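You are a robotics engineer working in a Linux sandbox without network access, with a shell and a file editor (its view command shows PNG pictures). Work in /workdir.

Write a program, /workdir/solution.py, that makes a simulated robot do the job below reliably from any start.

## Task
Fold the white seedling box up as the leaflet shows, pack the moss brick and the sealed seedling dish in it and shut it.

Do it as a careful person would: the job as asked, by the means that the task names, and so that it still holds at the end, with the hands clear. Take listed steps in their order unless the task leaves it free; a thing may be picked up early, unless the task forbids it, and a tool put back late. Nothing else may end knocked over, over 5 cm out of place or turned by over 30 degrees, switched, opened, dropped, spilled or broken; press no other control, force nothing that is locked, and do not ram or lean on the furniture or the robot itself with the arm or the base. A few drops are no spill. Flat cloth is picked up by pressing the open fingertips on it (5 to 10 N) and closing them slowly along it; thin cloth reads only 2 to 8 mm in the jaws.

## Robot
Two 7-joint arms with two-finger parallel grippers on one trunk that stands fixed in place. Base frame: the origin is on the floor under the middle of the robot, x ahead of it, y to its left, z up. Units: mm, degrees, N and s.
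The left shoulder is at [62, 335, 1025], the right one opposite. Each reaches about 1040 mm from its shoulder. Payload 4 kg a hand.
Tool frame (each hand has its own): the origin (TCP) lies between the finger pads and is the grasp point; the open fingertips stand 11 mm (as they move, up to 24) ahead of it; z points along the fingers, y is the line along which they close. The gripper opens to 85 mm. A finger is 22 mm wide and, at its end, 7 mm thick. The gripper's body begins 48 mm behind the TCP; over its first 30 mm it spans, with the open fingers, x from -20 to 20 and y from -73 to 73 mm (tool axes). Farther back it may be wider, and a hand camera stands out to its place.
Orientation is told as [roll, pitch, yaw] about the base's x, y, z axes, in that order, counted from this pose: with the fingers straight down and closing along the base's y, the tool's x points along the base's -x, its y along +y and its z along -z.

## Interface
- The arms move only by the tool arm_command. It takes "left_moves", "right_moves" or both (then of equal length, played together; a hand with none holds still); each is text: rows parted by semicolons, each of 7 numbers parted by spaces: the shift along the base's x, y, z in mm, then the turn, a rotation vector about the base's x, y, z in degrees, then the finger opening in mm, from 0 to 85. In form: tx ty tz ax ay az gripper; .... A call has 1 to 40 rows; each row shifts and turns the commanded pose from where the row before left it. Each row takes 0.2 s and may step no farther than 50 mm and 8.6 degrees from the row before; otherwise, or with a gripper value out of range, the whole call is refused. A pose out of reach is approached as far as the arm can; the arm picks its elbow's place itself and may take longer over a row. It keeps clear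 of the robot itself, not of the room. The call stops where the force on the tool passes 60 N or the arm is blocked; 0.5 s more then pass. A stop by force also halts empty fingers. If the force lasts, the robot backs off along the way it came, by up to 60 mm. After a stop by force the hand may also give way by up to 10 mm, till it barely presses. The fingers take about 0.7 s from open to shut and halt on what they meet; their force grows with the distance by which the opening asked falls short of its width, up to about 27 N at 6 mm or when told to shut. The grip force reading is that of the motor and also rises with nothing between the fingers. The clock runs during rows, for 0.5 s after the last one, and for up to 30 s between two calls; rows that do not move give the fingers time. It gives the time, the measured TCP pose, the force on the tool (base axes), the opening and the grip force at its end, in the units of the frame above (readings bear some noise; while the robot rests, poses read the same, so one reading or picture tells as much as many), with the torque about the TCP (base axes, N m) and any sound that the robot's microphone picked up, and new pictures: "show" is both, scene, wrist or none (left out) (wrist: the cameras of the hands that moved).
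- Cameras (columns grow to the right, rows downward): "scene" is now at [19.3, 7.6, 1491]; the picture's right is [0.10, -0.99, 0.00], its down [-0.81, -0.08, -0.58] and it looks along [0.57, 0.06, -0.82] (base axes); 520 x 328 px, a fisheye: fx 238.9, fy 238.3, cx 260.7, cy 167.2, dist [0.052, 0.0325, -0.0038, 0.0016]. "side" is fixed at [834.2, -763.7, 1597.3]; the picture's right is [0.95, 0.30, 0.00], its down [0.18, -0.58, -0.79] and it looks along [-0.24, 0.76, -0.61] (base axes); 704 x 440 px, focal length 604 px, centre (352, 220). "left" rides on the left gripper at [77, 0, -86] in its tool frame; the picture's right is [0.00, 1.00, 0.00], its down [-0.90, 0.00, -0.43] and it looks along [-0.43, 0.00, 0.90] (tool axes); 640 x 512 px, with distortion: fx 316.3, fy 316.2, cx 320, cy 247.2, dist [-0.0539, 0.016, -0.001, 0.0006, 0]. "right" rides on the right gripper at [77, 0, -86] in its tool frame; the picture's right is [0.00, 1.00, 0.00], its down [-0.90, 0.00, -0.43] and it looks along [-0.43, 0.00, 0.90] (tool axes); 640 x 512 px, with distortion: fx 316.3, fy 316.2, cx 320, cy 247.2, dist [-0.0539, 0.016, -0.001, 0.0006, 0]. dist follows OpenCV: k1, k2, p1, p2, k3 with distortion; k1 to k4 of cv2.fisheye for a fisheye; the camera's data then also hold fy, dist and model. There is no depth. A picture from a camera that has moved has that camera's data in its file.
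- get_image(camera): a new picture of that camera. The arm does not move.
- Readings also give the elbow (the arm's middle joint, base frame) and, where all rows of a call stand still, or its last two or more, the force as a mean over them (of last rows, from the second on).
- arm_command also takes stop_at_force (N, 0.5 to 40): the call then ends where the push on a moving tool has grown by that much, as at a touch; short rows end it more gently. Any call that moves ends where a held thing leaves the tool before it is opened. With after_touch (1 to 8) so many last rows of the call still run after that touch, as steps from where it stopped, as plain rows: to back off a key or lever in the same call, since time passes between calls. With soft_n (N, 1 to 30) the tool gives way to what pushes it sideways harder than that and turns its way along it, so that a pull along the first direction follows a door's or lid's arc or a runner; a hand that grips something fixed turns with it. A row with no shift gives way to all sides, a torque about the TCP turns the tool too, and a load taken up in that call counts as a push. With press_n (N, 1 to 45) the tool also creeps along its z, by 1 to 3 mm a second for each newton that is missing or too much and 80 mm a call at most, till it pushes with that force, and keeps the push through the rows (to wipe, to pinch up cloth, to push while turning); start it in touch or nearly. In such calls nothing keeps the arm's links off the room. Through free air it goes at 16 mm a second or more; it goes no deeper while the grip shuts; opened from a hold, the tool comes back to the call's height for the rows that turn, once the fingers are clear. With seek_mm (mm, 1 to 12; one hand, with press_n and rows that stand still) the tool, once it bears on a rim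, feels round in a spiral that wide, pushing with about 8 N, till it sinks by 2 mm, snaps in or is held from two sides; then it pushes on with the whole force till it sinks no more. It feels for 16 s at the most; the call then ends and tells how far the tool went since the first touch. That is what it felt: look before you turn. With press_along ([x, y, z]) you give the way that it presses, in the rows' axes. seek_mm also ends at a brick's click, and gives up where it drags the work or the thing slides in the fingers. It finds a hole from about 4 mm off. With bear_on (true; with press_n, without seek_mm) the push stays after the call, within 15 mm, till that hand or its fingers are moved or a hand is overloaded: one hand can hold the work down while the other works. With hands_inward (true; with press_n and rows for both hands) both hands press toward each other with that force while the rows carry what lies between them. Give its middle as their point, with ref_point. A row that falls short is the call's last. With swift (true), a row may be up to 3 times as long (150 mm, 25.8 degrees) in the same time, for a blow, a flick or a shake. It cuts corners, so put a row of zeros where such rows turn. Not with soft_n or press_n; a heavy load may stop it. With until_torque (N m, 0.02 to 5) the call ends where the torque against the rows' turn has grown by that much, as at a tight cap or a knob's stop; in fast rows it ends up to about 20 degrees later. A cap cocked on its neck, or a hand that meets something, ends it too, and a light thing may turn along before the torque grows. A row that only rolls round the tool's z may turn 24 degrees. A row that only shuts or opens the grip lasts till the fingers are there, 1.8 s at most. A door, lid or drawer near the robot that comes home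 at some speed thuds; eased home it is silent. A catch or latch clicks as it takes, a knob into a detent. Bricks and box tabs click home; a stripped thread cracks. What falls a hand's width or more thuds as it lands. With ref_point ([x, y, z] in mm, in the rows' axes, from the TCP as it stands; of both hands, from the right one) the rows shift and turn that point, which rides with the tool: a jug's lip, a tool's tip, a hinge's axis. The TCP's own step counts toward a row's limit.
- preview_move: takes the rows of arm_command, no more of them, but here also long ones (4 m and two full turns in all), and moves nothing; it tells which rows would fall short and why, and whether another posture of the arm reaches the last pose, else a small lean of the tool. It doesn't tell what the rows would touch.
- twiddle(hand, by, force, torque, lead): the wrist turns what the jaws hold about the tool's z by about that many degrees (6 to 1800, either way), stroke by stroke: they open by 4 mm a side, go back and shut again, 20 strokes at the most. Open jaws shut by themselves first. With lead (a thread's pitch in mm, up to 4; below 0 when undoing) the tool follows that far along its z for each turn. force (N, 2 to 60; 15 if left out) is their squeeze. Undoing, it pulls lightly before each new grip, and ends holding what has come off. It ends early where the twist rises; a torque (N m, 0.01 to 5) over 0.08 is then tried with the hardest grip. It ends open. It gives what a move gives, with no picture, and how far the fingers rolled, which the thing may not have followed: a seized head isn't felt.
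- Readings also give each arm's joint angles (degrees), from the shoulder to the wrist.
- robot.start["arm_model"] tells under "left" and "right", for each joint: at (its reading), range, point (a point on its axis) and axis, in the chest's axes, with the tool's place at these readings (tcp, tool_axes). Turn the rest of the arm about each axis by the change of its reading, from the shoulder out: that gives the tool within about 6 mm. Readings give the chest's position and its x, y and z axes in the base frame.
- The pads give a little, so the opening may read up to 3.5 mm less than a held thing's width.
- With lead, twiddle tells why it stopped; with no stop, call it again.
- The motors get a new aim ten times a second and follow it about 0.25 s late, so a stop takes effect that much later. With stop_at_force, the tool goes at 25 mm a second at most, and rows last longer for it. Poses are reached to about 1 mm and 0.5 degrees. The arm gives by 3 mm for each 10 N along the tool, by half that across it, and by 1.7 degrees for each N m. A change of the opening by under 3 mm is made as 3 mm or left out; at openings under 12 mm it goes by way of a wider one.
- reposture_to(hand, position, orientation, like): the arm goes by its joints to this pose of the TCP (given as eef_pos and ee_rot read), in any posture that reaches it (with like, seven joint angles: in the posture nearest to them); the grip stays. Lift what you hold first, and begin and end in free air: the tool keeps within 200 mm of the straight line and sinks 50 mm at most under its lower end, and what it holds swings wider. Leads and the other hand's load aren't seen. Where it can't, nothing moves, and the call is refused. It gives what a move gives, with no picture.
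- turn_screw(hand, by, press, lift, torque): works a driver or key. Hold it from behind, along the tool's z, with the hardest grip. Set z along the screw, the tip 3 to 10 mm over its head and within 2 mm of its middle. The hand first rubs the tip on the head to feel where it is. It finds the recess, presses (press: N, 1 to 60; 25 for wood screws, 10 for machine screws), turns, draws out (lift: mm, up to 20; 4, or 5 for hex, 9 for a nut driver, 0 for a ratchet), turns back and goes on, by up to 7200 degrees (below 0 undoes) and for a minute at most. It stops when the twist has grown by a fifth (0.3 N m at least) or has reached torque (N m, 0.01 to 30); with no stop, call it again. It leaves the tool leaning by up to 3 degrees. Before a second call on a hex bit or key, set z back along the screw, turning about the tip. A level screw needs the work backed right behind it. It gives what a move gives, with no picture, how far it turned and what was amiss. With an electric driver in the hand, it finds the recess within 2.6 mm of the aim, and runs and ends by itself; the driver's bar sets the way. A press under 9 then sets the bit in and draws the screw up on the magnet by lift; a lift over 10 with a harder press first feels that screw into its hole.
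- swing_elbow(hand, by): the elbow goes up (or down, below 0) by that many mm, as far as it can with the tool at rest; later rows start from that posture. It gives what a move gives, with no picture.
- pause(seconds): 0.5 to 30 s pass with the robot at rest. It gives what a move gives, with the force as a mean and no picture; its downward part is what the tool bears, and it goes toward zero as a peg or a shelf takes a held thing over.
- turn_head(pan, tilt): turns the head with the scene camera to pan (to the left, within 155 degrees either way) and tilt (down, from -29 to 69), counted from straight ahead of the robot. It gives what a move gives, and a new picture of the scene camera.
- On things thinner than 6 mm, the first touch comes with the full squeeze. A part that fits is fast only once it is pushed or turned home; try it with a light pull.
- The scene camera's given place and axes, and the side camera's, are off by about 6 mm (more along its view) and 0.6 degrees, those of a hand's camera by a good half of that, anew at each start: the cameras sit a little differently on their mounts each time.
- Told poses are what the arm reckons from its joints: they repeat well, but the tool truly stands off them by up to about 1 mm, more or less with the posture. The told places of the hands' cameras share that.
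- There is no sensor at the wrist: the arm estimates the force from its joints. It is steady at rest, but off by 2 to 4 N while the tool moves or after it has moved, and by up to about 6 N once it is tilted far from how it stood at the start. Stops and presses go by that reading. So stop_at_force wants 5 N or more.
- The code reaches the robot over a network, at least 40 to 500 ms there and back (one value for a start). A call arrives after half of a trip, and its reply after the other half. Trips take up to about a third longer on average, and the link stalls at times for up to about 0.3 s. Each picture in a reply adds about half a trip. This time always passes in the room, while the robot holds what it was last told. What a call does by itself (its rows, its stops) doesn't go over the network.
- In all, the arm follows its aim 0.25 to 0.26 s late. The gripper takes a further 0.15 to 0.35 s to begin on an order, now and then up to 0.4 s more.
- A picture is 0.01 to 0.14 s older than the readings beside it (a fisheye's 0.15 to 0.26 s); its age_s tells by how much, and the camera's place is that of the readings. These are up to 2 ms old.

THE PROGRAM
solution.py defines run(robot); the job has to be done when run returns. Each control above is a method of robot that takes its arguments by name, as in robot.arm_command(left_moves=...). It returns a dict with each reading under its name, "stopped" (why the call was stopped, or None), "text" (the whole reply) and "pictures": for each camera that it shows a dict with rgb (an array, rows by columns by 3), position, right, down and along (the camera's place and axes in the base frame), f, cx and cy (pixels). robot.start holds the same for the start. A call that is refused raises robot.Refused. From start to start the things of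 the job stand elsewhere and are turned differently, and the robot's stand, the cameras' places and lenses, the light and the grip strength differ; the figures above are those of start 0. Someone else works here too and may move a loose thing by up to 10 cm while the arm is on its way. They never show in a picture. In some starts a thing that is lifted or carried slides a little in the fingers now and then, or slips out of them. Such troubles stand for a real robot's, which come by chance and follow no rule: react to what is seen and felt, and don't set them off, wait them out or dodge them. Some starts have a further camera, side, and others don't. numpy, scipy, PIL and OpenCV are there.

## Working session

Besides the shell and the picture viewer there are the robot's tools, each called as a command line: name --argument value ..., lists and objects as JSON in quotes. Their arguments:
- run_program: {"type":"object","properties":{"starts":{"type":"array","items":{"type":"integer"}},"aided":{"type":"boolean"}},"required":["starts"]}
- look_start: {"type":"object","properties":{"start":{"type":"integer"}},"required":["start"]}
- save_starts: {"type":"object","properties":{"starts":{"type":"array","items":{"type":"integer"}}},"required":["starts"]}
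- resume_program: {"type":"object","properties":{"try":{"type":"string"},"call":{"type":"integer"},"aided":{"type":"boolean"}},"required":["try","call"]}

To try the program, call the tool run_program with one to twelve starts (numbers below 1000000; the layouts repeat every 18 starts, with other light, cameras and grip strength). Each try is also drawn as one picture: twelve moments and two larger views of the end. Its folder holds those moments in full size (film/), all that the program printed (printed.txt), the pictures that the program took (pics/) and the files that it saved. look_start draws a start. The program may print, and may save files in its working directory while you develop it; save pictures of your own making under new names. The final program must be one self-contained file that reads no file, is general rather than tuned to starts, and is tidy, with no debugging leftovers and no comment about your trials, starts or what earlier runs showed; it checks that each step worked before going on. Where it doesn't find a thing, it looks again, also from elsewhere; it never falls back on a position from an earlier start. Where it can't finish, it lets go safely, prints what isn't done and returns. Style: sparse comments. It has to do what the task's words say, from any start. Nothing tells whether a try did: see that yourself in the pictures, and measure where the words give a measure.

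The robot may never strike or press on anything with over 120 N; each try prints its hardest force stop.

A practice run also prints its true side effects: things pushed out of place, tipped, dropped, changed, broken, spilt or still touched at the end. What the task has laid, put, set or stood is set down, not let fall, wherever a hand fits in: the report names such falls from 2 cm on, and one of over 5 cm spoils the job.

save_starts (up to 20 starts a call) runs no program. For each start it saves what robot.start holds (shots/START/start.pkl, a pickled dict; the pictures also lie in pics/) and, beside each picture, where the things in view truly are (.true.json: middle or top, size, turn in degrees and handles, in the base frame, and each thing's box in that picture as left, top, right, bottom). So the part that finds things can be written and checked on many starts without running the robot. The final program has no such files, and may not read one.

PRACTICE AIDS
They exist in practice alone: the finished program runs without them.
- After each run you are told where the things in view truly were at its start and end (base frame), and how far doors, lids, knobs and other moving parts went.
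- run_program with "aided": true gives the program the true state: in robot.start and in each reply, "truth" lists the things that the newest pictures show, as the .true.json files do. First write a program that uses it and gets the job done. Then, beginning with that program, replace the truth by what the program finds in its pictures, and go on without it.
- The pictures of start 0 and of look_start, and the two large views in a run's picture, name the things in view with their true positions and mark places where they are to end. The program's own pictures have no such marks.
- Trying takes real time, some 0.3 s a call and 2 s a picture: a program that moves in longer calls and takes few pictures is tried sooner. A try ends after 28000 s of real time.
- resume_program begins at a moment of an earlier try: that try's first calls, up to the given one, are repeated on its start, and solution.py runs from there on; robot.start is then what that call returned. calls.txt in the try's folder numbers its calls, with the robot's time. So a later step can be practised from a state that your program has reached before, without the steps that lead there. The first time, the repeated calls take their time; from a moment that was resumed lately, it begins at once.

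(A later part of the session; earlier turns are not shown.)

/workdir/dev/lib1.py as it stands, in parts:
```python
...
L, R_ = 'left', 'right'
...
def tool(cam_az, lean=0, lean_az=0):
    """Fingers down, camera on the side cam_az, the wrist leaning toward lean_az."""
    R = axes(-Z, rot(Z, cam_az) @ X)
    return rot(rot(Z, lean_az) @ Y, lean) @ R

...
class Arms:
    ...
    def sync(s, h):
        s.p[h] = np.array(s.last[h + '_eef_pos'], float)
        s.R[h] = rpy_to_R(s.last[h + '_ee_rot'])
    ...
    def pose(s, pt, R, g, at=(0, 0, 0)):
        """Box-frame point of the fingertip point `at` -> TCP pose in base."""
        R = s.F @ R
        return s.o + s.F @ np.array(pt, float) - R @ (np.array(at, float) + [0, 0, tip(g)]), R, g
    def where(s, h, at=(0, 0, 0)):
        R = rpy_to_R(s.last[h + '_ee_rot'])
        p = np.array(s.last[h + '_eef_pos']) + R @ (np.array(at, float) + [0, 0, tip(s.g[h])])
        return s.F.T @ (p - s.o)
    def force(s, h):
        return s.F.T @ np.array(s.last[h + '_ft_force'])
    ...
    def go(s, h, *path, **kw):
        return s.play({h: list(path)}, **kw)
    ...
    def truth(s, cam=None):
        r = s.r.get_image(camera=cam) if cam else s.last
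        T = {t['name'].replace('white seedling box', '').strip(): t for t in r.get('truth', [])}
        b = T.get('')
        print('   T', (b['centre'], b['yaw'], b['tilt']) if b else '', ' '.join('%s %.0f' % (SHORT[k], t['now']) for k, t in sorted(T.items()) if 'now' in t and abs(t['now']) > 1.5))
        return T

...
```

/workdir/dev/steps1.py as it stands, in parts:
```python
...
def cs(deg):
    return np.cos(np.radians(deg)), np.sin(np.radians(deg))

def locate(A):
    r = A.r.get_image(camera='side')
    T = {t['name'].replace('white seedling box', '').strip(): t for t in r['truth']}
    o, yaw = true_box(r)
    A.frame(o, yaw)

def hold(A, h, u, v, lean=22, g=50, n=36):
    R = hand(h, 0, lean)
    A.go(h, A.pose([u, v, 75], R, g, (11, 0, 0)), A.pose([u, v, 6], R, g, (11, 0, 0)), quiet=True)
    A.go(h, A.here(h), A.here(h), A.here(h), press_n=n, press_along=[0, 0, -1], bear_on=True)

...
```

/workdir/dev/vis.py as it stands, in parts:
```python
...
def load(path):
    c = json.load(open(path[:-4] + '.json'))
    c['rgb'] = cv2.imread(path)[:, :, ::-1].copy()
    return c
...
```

```bash
cd /workdir; cat dev/lib1.py; echo ------; cat dev/steps1.py; echo -----; tail -20 solution.py; echo ----; cat dev/vis.py; ls dev runs
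```

```text
import numpy as np, cv2, json
from scipy.spatial.transform import Rotation as Rot
np.set_printoptions(precision=1, suppress=True, linewidth=200)

R0 = np.diag([-1.0, 1.0, -1.0])
CAM_T = np.array([77.0, 0.0, -86.0])
CAM_R = np.array([[0, 1, 0], [-0.902, 0, -0.432], [-0.432, 0, 0.902]]).T
X, Y, Z = np.eye(3)
L, R_ = 'left', 'right'

def unit(v):
    v = np.asarray(v, float)
    return v / np.linalg.norm(v)
def rot(axis, deg):
    return Rot.from_rotvec(unit(axis) * deg, degrees=True).as_matrix()
def rpy_to_R(rpy):
    return Rot.from_euler('xyz', rpy, degrees=True).as_matrix() @ R0
def R_to_rpy(R):
    return Rot.from_matrix(R @ R0.T).as_euler('xyz', degrees=True)
def tip(g):
    return np.sqrt(57.5 ** 2 - (g / 2 - 5.5) ** 2) - 33
def axes(z, x):
    z = unit(z); x = unit(np.asarray(x, float) - np.dot(x, z) * z)
    return np.array([x, np.cross(z, x), z]).T
def tool(cam_az, lean=0, lean_az=0):
    """Fingers down, camera on the side cam_az, the wrist leaning toward lean_az."""
    R = axes(-Z, rot(Z, cam_az) @ X)
    return rot(rot(Z, lean_az) @ Y, lean) @ R

SHORT = {'back wall': 'BACK', 'front wall': 'FRONT', 'inner wall': 'INNER', 'wall top': 'TOP', 'lid': 'LID', 'lid flap': 'FLAP', 'left side': 'Ls', 'right side': 'Rs', 'left back ear': 'Lbe', 'right back ear': 'Rbe', 'left front ear': 'Lfe', 'right front ear': 'Rfe', 'left lid wing': 'Lw', 'right lid wing': 'Rw'}
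class Arms:
    def __init__(s, robot):
        s.r = robot
        s.last = robot.start
        s.p, s.R, s.g = {}, {}, {}
        s.o, s.F = np.zeros(3), np.eye(3)
        for h in ('left', 'right'):
            s.sync(h)
            s.g[h] = min(85.0, s.last[h + '_grip_width'])
    def sync(s, h):
        s.p[h] = np.array(s.last[h + '_eef_pos'], float)
        s.R[h] = rpy_to_R(s.last[h + '_ee_rot'])
    def frame(s, o, yaw):
        s.o, s.F = np.array(o, float), rot(Z, yaw)
    def pose(s, pt, R, g, at=(0, 0, 0)):
        """Box-frame point of the fingertip point `at` -> TCP pose in base."""
        R = s.F @ R
        return s.o + s.F @ np.array(pt, float) - R @ (np.array(at, float) + [0, 0, tip(g)]), R, g
    def where(s, h, at=(0, 0, 0)):
        R = rpy_to_R(s.last[h + '_ee_rot'])
        p = np.array(s.last[h + '_eef_pos']) + R @ (np.array(at, float) + [0, 0, tip(s.g[h])])
        return s.F.T @ (p - s.o)
    def force(s, h):
        return s.F.T @ np.array(s.last[h + '_ft_force'])
    def play(s, paths, step=45, turn=8, show=None, quiet=False, **kw):
        hs = list(paths)
        rows = {h: [] for h in hs}
        cur = {h: (s.p[h], s.R[h], s.g[h]) for h in hs}
        for k in range(max(len(paths[h]) for h in hs)):
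            seg, n = {}, 1
            for h in hs:
                q = paths[h][min(k, len(paths[h]) - 1)]
                d = q[0] - cur[h][0]
                w = Rot.from_matrix(q[1] @ cur[h][1].T).as_rotvec(degrees=True)
                n = int(max(n, np.ceil(np.linalg.norm(d) / step - 1e-6), np.ceil(np.linalg.norm(w) / turn - 1e-6)))
                seg[h] = d, w, cur[h][2], q[2]
                cur[h] = q
            for h in hs:
                d, w, g0, g1 = seg[h]
                rows[h] += [' '.join('%.3f' % v for v in [*(d / n), *(w / n), g1]) for i in range(n)]
        N = len(rows[hs[0]])
        for i in range(0, N, 40):
            a = {h + '_moves': ';'.join(rows[h][i:i + 40]) for h in hs}
            if show and i + 40 >= N: a['show'] = show
            s.last = s.r.arm_command(**a, **kw)
            if s.last['stopped']: break
        for h in hs:
            s.p[h], s.R[h], s.g[h] = cur[h]
            err = s.F.T @ (np.array(s.last[h + '_eef_pos']) - s.p[h])
            if not quiet or s.last['stopped']:
                print(h, 't', s.last['clock'], 'tip', s.where(h), 'err', err, 'F', s.force(h), 'g', s.last[h + '_grip_width'], (s.last['stopped'] or '')[:70], s.last.get('sound', ''))
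            if s.last['stopped'] or np.linalg.norm(err) > 8 or 'press_n' in kw:
                s.sync(h)
        return s.last
    def go(s, h, *path, **kw):
        return s.play({h: list(path)}, **kw)
    def here(s, h, d=(0, 0, 0), g=None):
        return s.p[h] + s.F @ np.array(d, float), s.R[h], s.g[h] if g is None else g
    def repost(s, h, q, like=None):
        kw = {} if like is None else dict(like=list(like))
        s.last = s.r.reposture_to(hand=h, position=list(q[0]), orientation=list(R_to_rpy(q[1])), **kw)
        s.sync(h)
        print('repost', h, s.last[h + '_joint angles'], s.last['stopped'])
    def cam_at(s, target, along, down, dist, g=85):
        along = unit(along); down = unit(down - np.dot(down, along) * along)
        Rc = np.array([np.cross(down, along), down, along]).T
        R = s.F @ Rot.from_matrix(Rc @ CAM_R.T).as_matrix()
        return s.o + s.F @ (np.array(target) - along * dist) - R @ CAM_T, R, g
    def truth(s, cam=None):
        r = s.r.get_image(camera=cam) if cam else s.last
        T = {t['name'].replace('white seedling box', '').strip(): t for t in r.get('truth', [])}
        b = T.get('')
        print('   T', (b['centre'], b['yaw'], b['tilt']) if b else '', ' '.join('%s %.0f' % (SHORT[k], t['now']) for k, t in sorted(T.items()) if 'now' in t and abs(t['now']) > 1.5))
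        return T

def true_box(r):
    b = [t for t in r['truth'] if t['name'] == 'white seedling box'][0]
    return [b['centre'][0], b['centre'][1], 740.0], b['yaw']

def nominal(h):
    return 1 if h == R_ else -1
------

SG = {R_: 1, L: -1}
OTHER = {R_: L, L: R_}
def hand(h, az=0, lean=0, toward=0):
    return tool(az, lean, toward) if h == R_ else tool(180 - az, lean, 180 - toward)
def cs(deg):
    return np.cos(np.radians(deg)), np.sin(np.radians(deg))

def locate(A):
    r = A.r.get_image(camera='side')
    T = {t['name'].replace('white seedling box', '').strip(): t for t in r['truth']}
    o, yaw = true_box(r)
    A.frame(o, yaw)

def hold(A, h, u, v, lean=22, g=50, n=36):
    R = hand(h, 0, lean)
    A.go(h, A.pose([u, v, 75], R, g, (11, 0, 0)), A.pose([u, v, 6], R, g, (11, 0, 0)), quiet=True)
    A.go(h, A.here(h), A.here(h), A.here(h), press_n=n, press_along=[0, 0, -1], bear_on=True)

def unhold(A, h, dz=75):
    A.go(h, A.here(h, [0, 0, 15], A.g[h] + 8), A.here(h, [0, 0, dz], A.g[h] + 8), quiet=True)
    A.sync(h)

def park(A, h):
    A.go(h, A.pose([SG[h] * 150, 0, 90], hand(h), 0), quiet=True)

def side(A, h):
    s = SG[h]
    at = (-11, 0, 0)
    P = lambda u, z, lean=0: A.pose([s * u, 0, z], hand(h, 0, lean), 0, at)
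    A.go(h, P(135, 70), P(132, 8), P(131, -2), quiet=True)
    al = list(A.F @ [-s, 0, 0])
    path = [P(131, -2)] * 6 + [P(90 + 41 * cs(t)[0], 41 * cs(t)[1]) for t in (8, 16, 24, 32, 40)]
    A.go(h, *path, press_n=15, press_along=al)
    print(A.where(h, at), A.force(h), end=''); A.truth('side')
    def on(t):
        c, n = cs(t)
        if t <= 90:
            return P(86.5 + (41 - 3 * c) * c + 1.5 * n, 41 * n - 11, max(0, t - 50) / 4)
        return P(86.5 + 29 * c + 1.5 * n, 1.5 + 29 * n - 1.5 * c, (t - 50) / 4)
    A.go(h, P(140, 24), quiet=True); A.sync(h)
    A.truth('side')
    A.go(h, P(135, 2), *[on(t) for t in range(20, 141, 10)], quiet=True)
    print(A.where(h, at), A.force(h), end=''); A.truth('side')
    A.go(h, on(120), on(100), on(80), P(125, 35, 15), P(125, 70, 15), quiet=True)
    A.truth('side')

def ears(A, h):
    s = SG[h]
    for e in (-1, 1):
        P = lambda u, v, z=18: A.pose([s * u, e * v, z], hand(h, 0, 15), 0)
        A.go(h, P(125, 97, 70), P(125, 97), *[P(u, v) for u, v in [(90, 97), (65, 90), (52, 65), (52, 45), (62, 32), (74, 30)]], quiet=True)
        A.go(h, P(60, 30), P(50, 30, 30), P(50, 30, 75), quiet=True)
        A.truth('side')

def tray1(A):
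    A.play({h: [A.pose([SG[h] * 170, -20, 220], hand(h, az), 0) for az in (270, 180, 90, 0)] for h in SG})
    print(A.last['left_joint angles'], A.last['right_joint angles'])
    for h in (R_, L):
        park(A, h)
        locate(A)
        hold(A, OTHER[h], -SG[h] * 35, 0)
        side(A, h)
        park(A, h)
        unhold(A, OTHER[h])
    for h in (R_, L):
        park(A, h)
        locate(A)
        hold(A, OTHER[h], -SG[h] * 45, 0, 25, 20)
        ears(A, h)
        park(A, h)
        unhold(A, OTHER[h])
    park(A, R_)
-----
        park(A, h)
        locate(A)
        hold(A, OTHER[h], -SG[h] * 35, 0)
        side(A, h)
        park(A, h)
        unhold(A, OTHER[h])
    for h in (R_, L):
        park(A, h)
        locate(A)
        hold(A, OTHER[h], -SG[h] * 45, 0, 25, 20)
        ears(A, h)
        park(A, h)
        unhold(A, OTHER[h])
    park(A, R_)

def run(robot):
    A = Arms(robot)
    A.frame(*true_box(robot.start))
    tray1(A)
    robot.get_image(camera='scene')
----
import numpy as np, cv2, json
def load(path):
    c = json.load(open(path[:-4] + '.json'))
    c['rgb'] = cv2.imread(path)[:, :, ::-1].copy()
    return c
def project(c, P):
    P = np.asarray(P, float)
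    d = P - np.array(c['position'])
    x, y, z = d @ np.array(c['right']), d @ np.array(c['down']), d @ np.array(c['along'])
    k = c.get('dist')
    if c.get('model') == 'fisheye':
        r = np.hypot(x, y) + 1e-9; t = np.arctan2(r, z)
        td = t * (1 + k[0]*t**2 + k[1]*t**4 + k[2]*t**6 + k[3]*t**8)
        a, b = x / r * td, y / r * td
    else:
        z = np.maximum(z, 1e-3)
        a, b = x / z, y / z
        if k is not None:
            r2 = np.minimum(a*a + b*b, 4); s = 1 + k[0]*r2 + k[1]*r2**2 + k[4]*r2**3
            a, b = a*s + 2*k[2]*a*b + k[3]*(r2 + 2*a*a), b*s + k[2]*(r2 + 2*b*b) + 2*k[3]*a*b
    return np.stack([c['cx'] + c['f']*a, c['cy'] + c.get('fy', c['f'])*b], -1)
def ortho(c, o, yaw, ur, vr, s):
    yaw = np.radians(yaw)
    u = np.array([np.cos(yaw), np.sin(yaw), 0]); v = np.array([-u[1], u[0], 0])
    U, V = np.meshgrid(np.arange(ur[0], ur[1], 1/s), np.arange(vr[1], vr[0], -1/s))
    q = project(c, np.array(o) + U[..., None]*u + V[..., None]*v).astype(np.float32)
    return cv2.remap(c['rgb'], q[..., 0], q[..., 1], cv2.INTER_CUBIC)
def grid(im, ur, vr, s, st=20):
    im = im.copy()
    for a in range(int(np.ceil(ur[0]/st))*st, int(ur[1]), st):
        for b in range(int(np.ceil(vr[0]/st))*st, int(vr[1]), st):
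            cv2.circle(im, (int((a-ur[0])*s), int((vr[1]-b)*s)), 1, (255,0,0), -1)
        cv2.putText(im, str(a), (int((a-ur[0])*s)-10, 12), 0, 0.4, (255,255,0))
    for b in range(int(np.ceil(vr[0]/st))*st, int(vr[1]), st):
        cv2.putText(im, str(b), (0, int((vr[1]-b)*s)+4), 0, 0.4, (255,255,0))
    return im
def save(n, im): cv2.imwrite(n, np.ascontiguousarray(im[:, :, ::-1]))
dev:
lib0.py
lib1.py
steps1.py
vis.py

runs:
002_start0
003_start0
004_start13
005_start13
006_start13
007_start13
008_start13
009_start13
010_start13
011_start13
012_start13
013_start13
014_start13
015_start13
```

View /workdir/runs/015_start13/film.png

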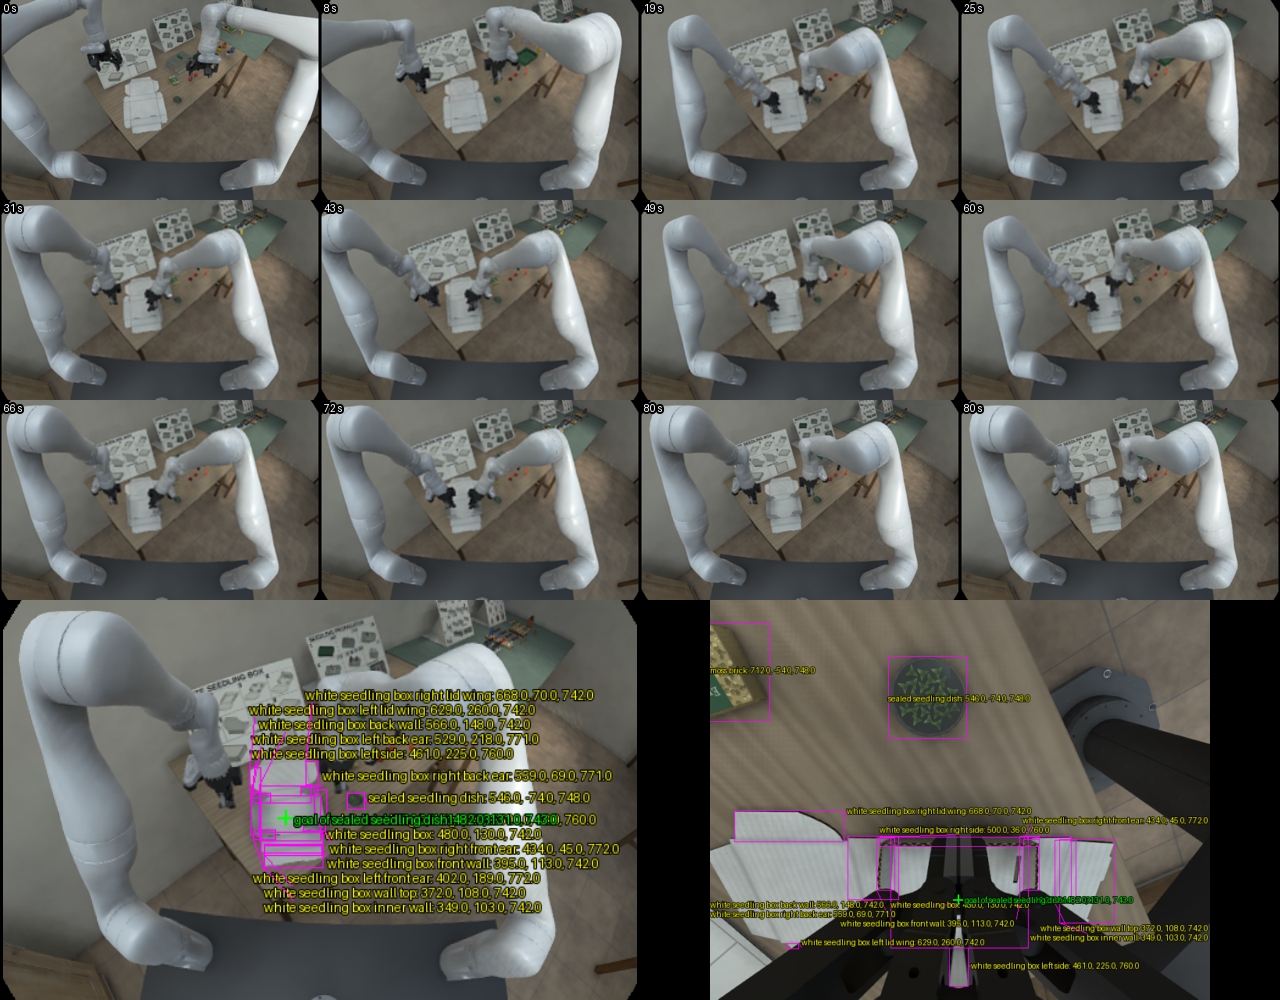

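```bash
cd /workdir; ls runs/015_start13 runs/015_start13/pics | head -60; tail -8 runs/015_start13/calls.txt | cut -c1-200; ls *.png 2>/dev/null; ls /tmp/*.png 2>/dev/null
```

```text
runs/015_start13:
calls.txt
film
film.png
pics
printed.txt
solution.py

runs/015_start13/pics:
000_left.json
000_left.png
000_right.json
000_right.png
000_scene.json
000_scene.png
000_side.json
000_side.png
004_side.json
004_side.png
010_side.json
010_side.png
013_side.json
013_side.png
015_side.json
015_side.png
018_side.json
018_side.png
022_side.json
022_side.png
029_side.json
029_side.png
031_side.json
031_side.png
033_side.json
033_side.png
036_side.json
036_side.png
040_side.json
040_side.png
047_side.json
047_side.png
051_side.json
051_side.png
055_side.json
055_side.png
062_side.json
062_side.png
065_side.json
065_side.png
070_scene.json
070_scene.png
50 71.6 s get_image
51 74.7 s arm_command
52 75.9 s arm_command
53 76.0 s get_image
54 77.2 s arm_command
55 78.4 s arm_command
56 79.9 s arm_command
57 80.1 s get_image
```

```bash
cd /workdir; mkdir -p tmp; python3 -c "
import cv2
im=cv2.imread('runs/015_start13/pics/065_side.png'); print(im.shape)
cv2.imwrite('tmp/a.png',cv2.resize(im,None,fx=1.5,fy=1.5,interpolation=cv2.INTER_CUBIC))
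"; cat runs/015_start13/pics/065_side.json; ls shots/13/pics; python3 -c "
import json
for t in json.load(open('/workdir/shots/13/pics/000_side.true.json')): print(t)
" | cut -c1-330
```

```text
(440, 704, 3)
{"position": [20.0, 252.0, 1529.3], "right": [-0.3689, -0.9295, 0.0], "down": [-0.7326, 0.2908, -0.6154], "along": [0.5719, -0.227, -0.7883], "f": 491.6, "cx": 352.0, "cy": 220.0, "age_s": 0.03}000_left.json
000_left.png
000_left.true.json
000_right.json
000_right.png
000_right.true.json
000_scene.json
000_scene.png
000_scene.true.json
000_side.json
000_side.png
000_side.true.json
time_s
things
```

View /workdir/tmp/a.png

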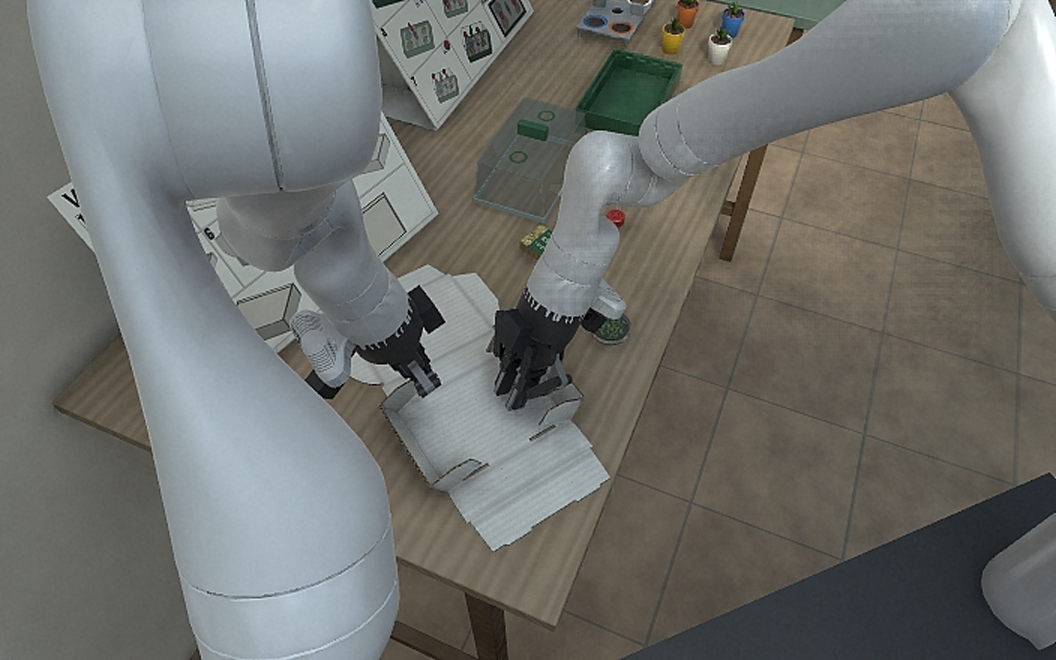

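```bash
cd /workdir; cat > dev/mk.sh <<'E'
#!/bin/bash
cat dev/lib1.py dev/steps1.py dev/steps2.py - > solution.py
E
chmod +x dev/mk.sh; touch dev/steps2.py
dev/mk.sh <<'E'
def run(robot):
    A = Arms(robot)
    A.g = {L: 0, R_: 0}
    locate(A)
    h = R_
    at = (11, 0, 0)
    P = lambda v, z, lean=0: A.pose([15, v, z], tool(90, lean, 270), 0, at)
    A.go(h, P(-160, 90), quiet=True)
    hold(A, L, -40, 10, 25, 50)
    A.go(h, P(-158, 8), P(-156, -2))
    al = list(A.F @ [0, 1, 0])
    path = [P(-156, -2)] * 6 + [P(-156, 2), P(-156, 6), P(-155.5, 10), P(-155, 14)]
    A.go(h, *path, press_n=12, press_along=al)
    print(A.where(h, at), A.force(h), end=''); A.truth('side')
    for v, z in [(-148, 17), (-143, 19), (-135, 20), (-125, 20), (-115, 20), (-105, 20), (-95, 20), (-85, 18)]:
        A.go(h, P(v, z), quiet=True)
        print(A.where(h, at), A.force(h), end=''); A.truth('side')
    A.go(h, P(-110, 30), P(-150, 30))
    A.truth('side')
E
```

```text
(no output)
```

resume_program --try "runs/015_start13" --call 57 --aided true

```text
start 13: the program ran to its end; ended at 104 s after 25 calls; force stops 0; side effects: seedling box is still touched; picture: runs/016_start13/film.png
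truly, at the start (base frame, mm): white seedling box middle [478.0, 129.0, 741.0], turned -78.0 degrees; moss brick middle [712.0, -54.0, 748.0], turned 27.0 degrees; white seedling box inside top [479.0, 129.0, 743.0], turned -78.0 degrees; sealed seedling dish middle [546.0, -74.0, 748.0], turned 115.0 degrees; white seedling box right side middle [500.0, 24.0, 741.0], turned to 0.0 degrees (shut 90.0, open 0.0); red vent plug middle [728.0, -170.0, 750.0], turned 135.0 degrees; white seedling box right front ear middle [413.0, 6.0, 741.0], turned to -0.0 degrees (shut 90.0, open 0.0); white seedling box left side middle [456.0, 234.0, 741.0], turned to 0.0 degrees (shut 90.0, open 0.0); white seedling box right back ear middle [584.0, 42.0, 741.0], turned to 0.0 degrees (shut 90.0, open 0.0); white seedling box left back ear middle [541.0, 251.0, 741.0], turned to 0.0 degrees (shut 90.0, open 0.0); white seedling box left front ear middle [369.0, 216.0, 741.0], turned to -0.0 degrees (shut 90.0, open 0.0); white seedling box back wall middle [563.0, 147.0, 741.0], turned to -0.0 degrees (shut 90.0, open 0.0); red vent plug middle [774.0, -216.0, 750.0], turned 135.0 degrees; white seedling box left lid wing middle [626.0, 259.0, 741.0], turned to 0.0 degrees (shut 90.0, open 0.0); white seedling box front wall middle [392.0, 111.0, 741.0], turned to -0.0 degrees (shut 90.0, open 0.0); white seedling box right lid wing middle [666.0, 69.0, 741.0], turned to 0.0 degrees (shut 90.0, open 0.0)
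truly, at the end (base frame, mm): white seedling box middle [507.0, 140.0, 741.0], turned -76.0 degrees; moss brick middle [712.0, -54.0, 748.0], turned 27.0 degrees; white seedling box inside top [508.0, 140.0, 743.0], turned -76.0 degrees; sealed seedling dish middle [546.0, -74.0, 748.0], turned 115.0 degrees; white seedling box left side middle [484.0, 233.0, 760.0], turned to 61.7 degrees (shut 90.0, open 0.0); white seedling box inner wall middle [380.0, 109.0, 756.0], turned to 33.3 degrees (shut 90.0, open 0.0); white seedling box left front ear middle [426.0, 196.0, 772.0], turned to 85.4 degrees (shut 90.0, open 0.0); white seedling box left back ear middle [554.0, 230.0, 770.0], turned to 80.4 degrees (shut 90.0, open 0.0); white seedling box wall top middle [399.0, 113.0, 743.0], turned to 5.7 degrees (shut 90.0, open 0.0); white seedling box back wall middle [591.0, 161.0, 741.0], turned to 0.3 degrees (shut 90.0, open 0.0); white seedling box front wall middle [422.0, 119.0, 742.0], turned to 0.9 degrees (shut 90.0, open 0.0); white seedling box right front ear middle [463.0, 53.0, 772.0], turned to 90.9 degrees (shut 90.0, open 0.0); white seedling box right back ear middle [588.0, 82.0, 770.0], turned to 85.9 degrees (shut 90.0, open 0.0); white seedling box right side middle [530.0, 46.0, 760.0], turned to 61.2 degrees (shut 90.0, open 0.0); white seedling box lid middle [671.0, 180.0, 742.0], turned to -0.2 degrees (shut 90.0, open 0.0); white seedling box left lid wing middle [650.0, 275.0, 742.0], turned to 0.0 degrees (shut 90.0, open 0.0)
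truly, parts that move: white seedling box right side turns from 90 (shut) to 0 (open) degrees: 0 at the start, 0 to 134.1 on the way, 61.2 at the end; white seedling box right front ear turns from 90 (shut) to 0 (open) degrees: -0 at the start, -0.2 to 169.1 on the way, 90.9 at the end; white seedling box left side turns from 90 (shut) to 0 (open) degrees: 0 at the start, 0 to 135.2 on the way, 61.7 at the end; white seedling box right back ear turns from 90 (shut) to 0 (open) degrees: 0 at the start, -0.2 to 168.7 on the way, 85.9 at the end; white seedling box left back ear turns from 90 (shut) to 0 (open) degrees: 0 at the start, -1.5 to 168.2 on the way, 80.4 at the end; white seedling box left front ear turns from 90 (shut) to 0 (open) degrees: -0 at the start, -1.5 to 168.7 on the way, 85.4 at the end; white seedling box back wall turns from 90 (shut) to 0 (open) degrees: -0 at the start, -0 to 0.3 on the way, 0.3 at the end; white seedling box left lid wing turns from 90 (shut) to 0 (open) degrees: 0 at the start, 0 to 0 on the way, 0 at the end
left t 87.7 tip [-29.3  10.7   6.4] err [ 0.6  0.7 -4.3] F [-1.1 -3.9 27.2] g 52.0  
right t 89.5 tip [  14.8 -167.7   -0.5] err [-0.3 -0.7  1.5] F [ 3.3 -1.9  6.3] g 0.0  
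right t 92.6 tip [  15.8 -161.6   12.2] err [ 0.6  4.8 -1.8] F [  1.  -10.8  -0.9] g 0.0  
[  15.9 -150.6   12. ] [  1.  -10.8  -0.9]   T ([482.0, 130.0, 741.0], -78.0, 0) FRONT 5 INNER 3 Lbe 80 Lfe 86 Ls 62 Rbe 86 Rfe 91 Rs 61 TOP 4
[  16.2 -149.1   16.4] [  4.3 -11.4  -0.1]   T ([482.0, 130.0, 741.0], -78.0, 0) FRONT 6 INNER 5 Lbe 80 Lfe 86 Ls 62 Rbe 86 Rfe 91 Rs 61 TOP 6
[  16.5 -145.7   18.7] [  4.1 -14.    0.5]   T ([485.0, 131.0, 741.0], -78.0, 0) FRONT 6 INNER 7 Lbe 80 Lfe 86 Ls 62 Rbe 86 Rfe 91 Rs 61 TOP 8
[  16.9 -140.1   18.8] [  4.6 -17.2   3.8]   T ([490.0, 132.0, 741.0], -77.0, 0) FRONT 3 INNER 10 Lbe 80 Lfe 86 Ls 62 Rbe 86 Rfe 91 Rs 61 TOP 10
[  16.6 -134.2   20.2] [  5.1 -23.9   7.7]   T ([494.0, 134.0, 741.0], -77.0, 0) INNER 15 Lbe 80 Lfe 86 Ls 62 Rbe 86 Rfe 91 Rs 61 TOP 14
[  15.3 -120.2   20.4] [  8.7 -30.9  12.6]   T ([506.0, 140.0, 741.0], -76.0, 0) INNER 18 Lbe 80 Lfe 85 Ls 62 Rbe 86 Rfe 91 Rs 61 TOP 13
[  10.9 -101.5   26.2] [-1.8 -7.7  2.6]   T ([507.0, 140.0, 741.0], -76.0, 0) FRONT 8 INNER 60 Lbe 80 Lfe 85 Ls 62 Rbe 86 Rfe 91 Rs 61 TOP 18
[ 13.4 -86.5  20.3] [  2.6 -10.1   1.9]   T ([507.0, 140.0, 741.0], -76.0, 0) FRONT 7 INNER 64 Lbe 80 Lfe 85 Ls 62 Rbe 86 Rfe 91 Rs 61 TOP 18
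[ 13.5 -85.7  18.8] [  0.9 -13.3   4.8]   T ([507.0, 140.0, 741.0], -76.0, 0) FRONT 5 INNER 72 Lbe 80 Lfe 85 Ls 62 Rbe 86 Rfe 91 Rs 61 TOP 18
right t 103.5 tip [  14.7 -153.    31.3] err [-0.3  7.5  1.3] F [ 1.1  0.3 -0.3] g 0.0  
   T ([507.0, 140.0, 741.0], -76.0, 0) INNER 33 Lbe 80 Lfe 85 Ls 62 Rbe 86 Rfe 91 Rs 61 TOP 6
```

```bash
cd /workdir; dev/mk.sh <<'E'
def run(robot):
    A = Arms(robot)
    A.g = {L: 0, R_: 0}
    locate(A)
    h = R_
    at = (11, 0, 0)
    def rep():
        print(A.where(h, at), A.force(h), end=''); A.truth('side')
    P = lambda v, z, lean=0: A.pose([15, v, z], tool(90, lean, 270), 0, at)
    A.go(h, P(-160, 90), quiet=True)
    hold(A, L, -50, 20, 30, 50)
    A.go(h, P(-158, 8), P(-156, -2))
    al = list(A.F @ [0, 1, 0])
    path = [P(-156, -2)] * 6 + [P(-70 - 86 * cs(t)[0], 86 * cs(t)[1]) for t in (4, 8, 12, 16, 20, 24, 28, 32, 36, 40)]
    A.go(h, *path, press_n=9, press_along=al)
    rep()
    A.go(h, P(-170, 50), quiet=True); A.sync(h)
    rep()
    def on(t):
        c, n = cs(t)
        return P(-66.5 - 87 * c - 1.5 * n, 87 * n - 11)
    A.go(h, P(-165, 2), *[on(t) for t in range(10, 91, 10)], quiet=True)
    rep()
    for f in (15, 30, 45, 60, 75, 90, 105):
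        c, n = cs(f)
        A.go(h, P(-66.5 + 32 * n - 1.5 * c, 42.4 + 32 * c + 1.5 * n), quiet=True)
        rep()
E
```

```text
(no output)
```

resume_program --try "runs/015_start13" --call 57 --aided true

```text
start 13: the program ran to its end; ended at 103 s after 25 calls; force stops 0; side effects: seedling box is still touched; seedling box left back ear is still touched; picture: runs/017_start13/film.png
truly, at the start (base frame, mm): white seedling box middle [478.0, 129.0, 741.0], turned -78.0 degrees; moss brick middle [712.0, -54.0, 748.0], turned 27.0 degrees; white seedling box inside top [479.0, 129.0, 743.0], turned -78.0 degrees; sealed seedling dish middle [546.0, -74.0, 748.0], turned 115.0 degrees; white seedling box right side middle [500.0, 24.0, 741.0], turned to 0.0 degrees (shut 90.0, open 0.0); red vent plug middle [728.0, -170.0, 750.0], turned 135.0 degrees; white seedling box right front ear middle [413.0, 6.0, 741.0], turned to -0.0 degrees (shut 90.0, open 0.0); white seedling box left side middle [456.0, 234.0, 741.0], turned to 0.0 degrees (shut 90.0, open 0.0); white seedling box right back ear middle [584.0, 42.0, 741.0], turned to 0.0 degrees (shut 90.0, open 0.0); white seedling box left back ear middle [541.0, 251.0, 741.0], turned to 0.0 degrees (shut 90.0, open 0.0); white seedling box left front ear middle [369.0, 216.0, 741.0], turned to -0.0 degrees (shut 90.0, open 0.0); white seedling box back wall middle [563.0, 147.0, 741.0], turned to -0.0 degrees (shut 90.0, open 0.0); red vent plug middle [774.0, -216.0, 750.0], turned 135.0 degrees; white seedling box left lid wing middle [626.0, 259.0, 741.0], turned to 0.0 degrees (shut 90.0, open 0.0); white seedling box front wall middle [392.0, 111.0, 741.0], turned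 to -0.0 degrees (shut 90.0, open 0.0); white seedling box right lid wing middle [666.0, 69.0, 741.0], turned to 0.0 degrees (shut 90.0, open 0.0)
truly, at the end (base frame, mm): white seedling box middle [475.0, 140.0, 741.0], turned -80.0 degrees; moss brick middle [712.0, -54.0, 748.0], turned 27.0 degrees; white seedling box inside top [476.0, 140.0, 743.0], turned -80.0 degrees; sealed seedling dish middle [546.0, -74.0, 748.0], turned 115.0 degrees; white seedling box left back ear middle [531.0, 218.0, 765.0], turned to 75.3 degrees (shut 90.0, open 0.0); white seedling box left side middle [459.0, 228.0, 762.0], turned to 81.7 degrees (shut 90.0, open 0.0); white seedling box right front ear middle [425.0, 56.0, 772.0], turned to 91.0 degrees (shut 90.0, open 0.0); white seedling box back wall middle [561.0, 155.0, 741.0], turned to 0.3 degrees (shut 90.0, open 0.0); white seedling box front wall middle [389.0, 125.0, 742.0], turned to -0.0 degrees (shut 90.0, open 0.0); white seedling box right side middle [491.0, 45.0, 760.0], turned to 61.2 degrees (shut 90.0, open 0.0); white seedling box left front ear middle [399.0, 192.0, 765.0], turned to 85.6 degrees (shut 90.0, open 0.0); white seedling box wall top middle [365.0, 121.0, 742.0], turned to -0.1 degrees (shut 90.0, open 0.0); white seedling box inner wall middle [342.0, 117.0, 742.0], turned to -0.0 degrees (shut 90.0, open 0.0); white seedling box right back ear middle [551.0, 76.0, 770.0], turned to 86.0 degrees (shut 90.0, open 0.0); white seedling box lid middle [641.0, 169.0, 742.0], turned to -0.1 degrees (shut 90.0, open 0.0); white seedling box left lid wing middle [627.0, 265.0, 742.0], turned to 0.0 degrees (shut 90.0, open 0.0)
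truly, parts that move: white seedling box right side turns from 90 (shut) to 0 (open) degrees: 0 at the start, 0 to 61.2 on the way, 61.2 at the end; white seedling box right front ear turns from 90 (shut) to 0 (open) degrees: -0 at the start, -0 to 91.1 on the way, 91 at the end; white seedling box left side turns from 90 (shut) to 0 (open) degrees: 0 at the start, 0 to 81.7 on the way, 81.7 at the end; white seedling box right back ear turns from 90 (shut) to 0 (open) degrees: 0 at the start, 0 to 86.1 on the way, 86 at the end; white seedling box left back ear turns from 90 (shut) to 0 (open) degrees: 0 at the start, 0 to 85.8 on the way, 75.3 at the end; white seedling box left front ear turns from 90 (shut) to 0 (open) degrees: -0 at the start, -0 to 85.7 on the way, 85.6 at the end; white seedling box back wall turns from 90 (shut) to 0 (open) degrees: -0 at the start, -0 to 0.3 on the way, 0.3 at the end; white seedling box left lid wing turns from 90 (shut) to 0 (open) degrees: 0 at the start, 0 to 0 on the way, 0 at the end
left t 86.9 tip [-36.2  22.7   8. ] err [ 4.4  2.6 -3.5] F [ 4.9 -0.  27.5] g 52.0  
right t 88.7 tip [  15.3 -168.6    2.4] err [ 0.2 -1.6  4.4] F [ 3.4 -4.9 11. ] g 0.0  
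right t 92.4 tip [  15.7 -130.2   55.6] err [ 0.6 16.7  0.3] F [ 0.9 -0.9  0. ] g 0.0  
[  15.6 -119.2   55.6] [ 0.9 -0.9  0. ]   T ([474.0, 139.0, 741.0], -81.0, 0) Lbe 74 Lfe 86 Ls 81 Rbe 86 Rfe 91 Rs 61
[  15.7 -170.    49.3] [ 1.1 -0.   1.3]   T ([474.0, 139.0, 741.0], -81.0, 0) Lbe 74 Lfe 86 Ls 81 Rbe 86 Rfe 91 Rs 61
[ 14.3 -68.   76.1] [ 0.9 -1.9  0.7]   T ([474.0, 140.0, 741.0], -81.0, 0) Lbe 75 Lfe 86 Ls 81 Rbe 86 Rfe 91 Rs 61
[ 14.5 -60.   74.1] [ 1.2 -1.   0.4]   T ([474.0, 140.0, 741.0], -80.0, 0) Lbe 75 Lfe 86 Ls 81 Rbe 86 Rfe 91 Rs 61
[ 14.4 -51.6  71.5] [ 1.7 -1.4 -0.6]   T ([474.0, 140.0, 741.0], -80.0, 0) Lbe 75 Lfe 86 Ls 81 Rbe 86 Rfe 91 Rs 61
[ 14.3 -44.5  66.1] [ 1. -1.  1.]   T ([474.0, 140.0, 741.0], -80.0, 0) Lbe 75 Lfe 86 Ls 81 Rbe 86 Rfe 91 Rs 61
[ 14.3 -39.4  59.8] [ 0.8 -0.8  1.9]   T ([474.0, 140.0, 741.0], -80.0, 0) Lbe 75 Lfe 86 Ls 82 Rbe 86 Rfe 91 Rs 61
[ 14.4 -35.4  52.5] [ 1.2 -0.8 -0.3]   T ([474.0, 140.0, 741.0], -80.0, 0) Lbe 75 Lfe 86 Ls 82 Rbe 86 Rfe 91 Rs 61
[ 14.3 -34.7  43.7] [ 0.4 -1.4  2.1]   T ([475.0, 140.0, 741.0], -80.0, 0) Lbe 75 Lfe 86 Ls 82 Rbe 86 Rfe 91 Rs 61
[ 14.2 -34.9  35.1] [ 0.7 -1.2  2.8]   T ([475.0, 140.0, 741.0], -80.0, 0) Lbe 75 Lfe 86 Ls 82 Rbe 86 Rfe 91 Rs 61
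```

```bash
cd /workdir; sed -i 's/hold(A, L, -50, 20, 30, 50)/hold(A, L, -38, 5, 25, 30)/' solution.py; tail -28 solution.py | head -12
```

```text
    park(A, R_)
def run(robot):
    A = Arms(robot)
    A.g = {L: 0, R_: 0}
    locate(A)
    h = R_
    at = (11, 0, 0)
    def rep():
        print(A.where(h, at), A.force(h), end=''); A.truth('side')
    P = lambda v, z, lean=0: A.pose([15, v, z], tool(90, lean, 270), 0, at)
    A.go(h, P(-160, 90), quiet=True)
    hold(A, L, -38, 5, 25, 30)
```

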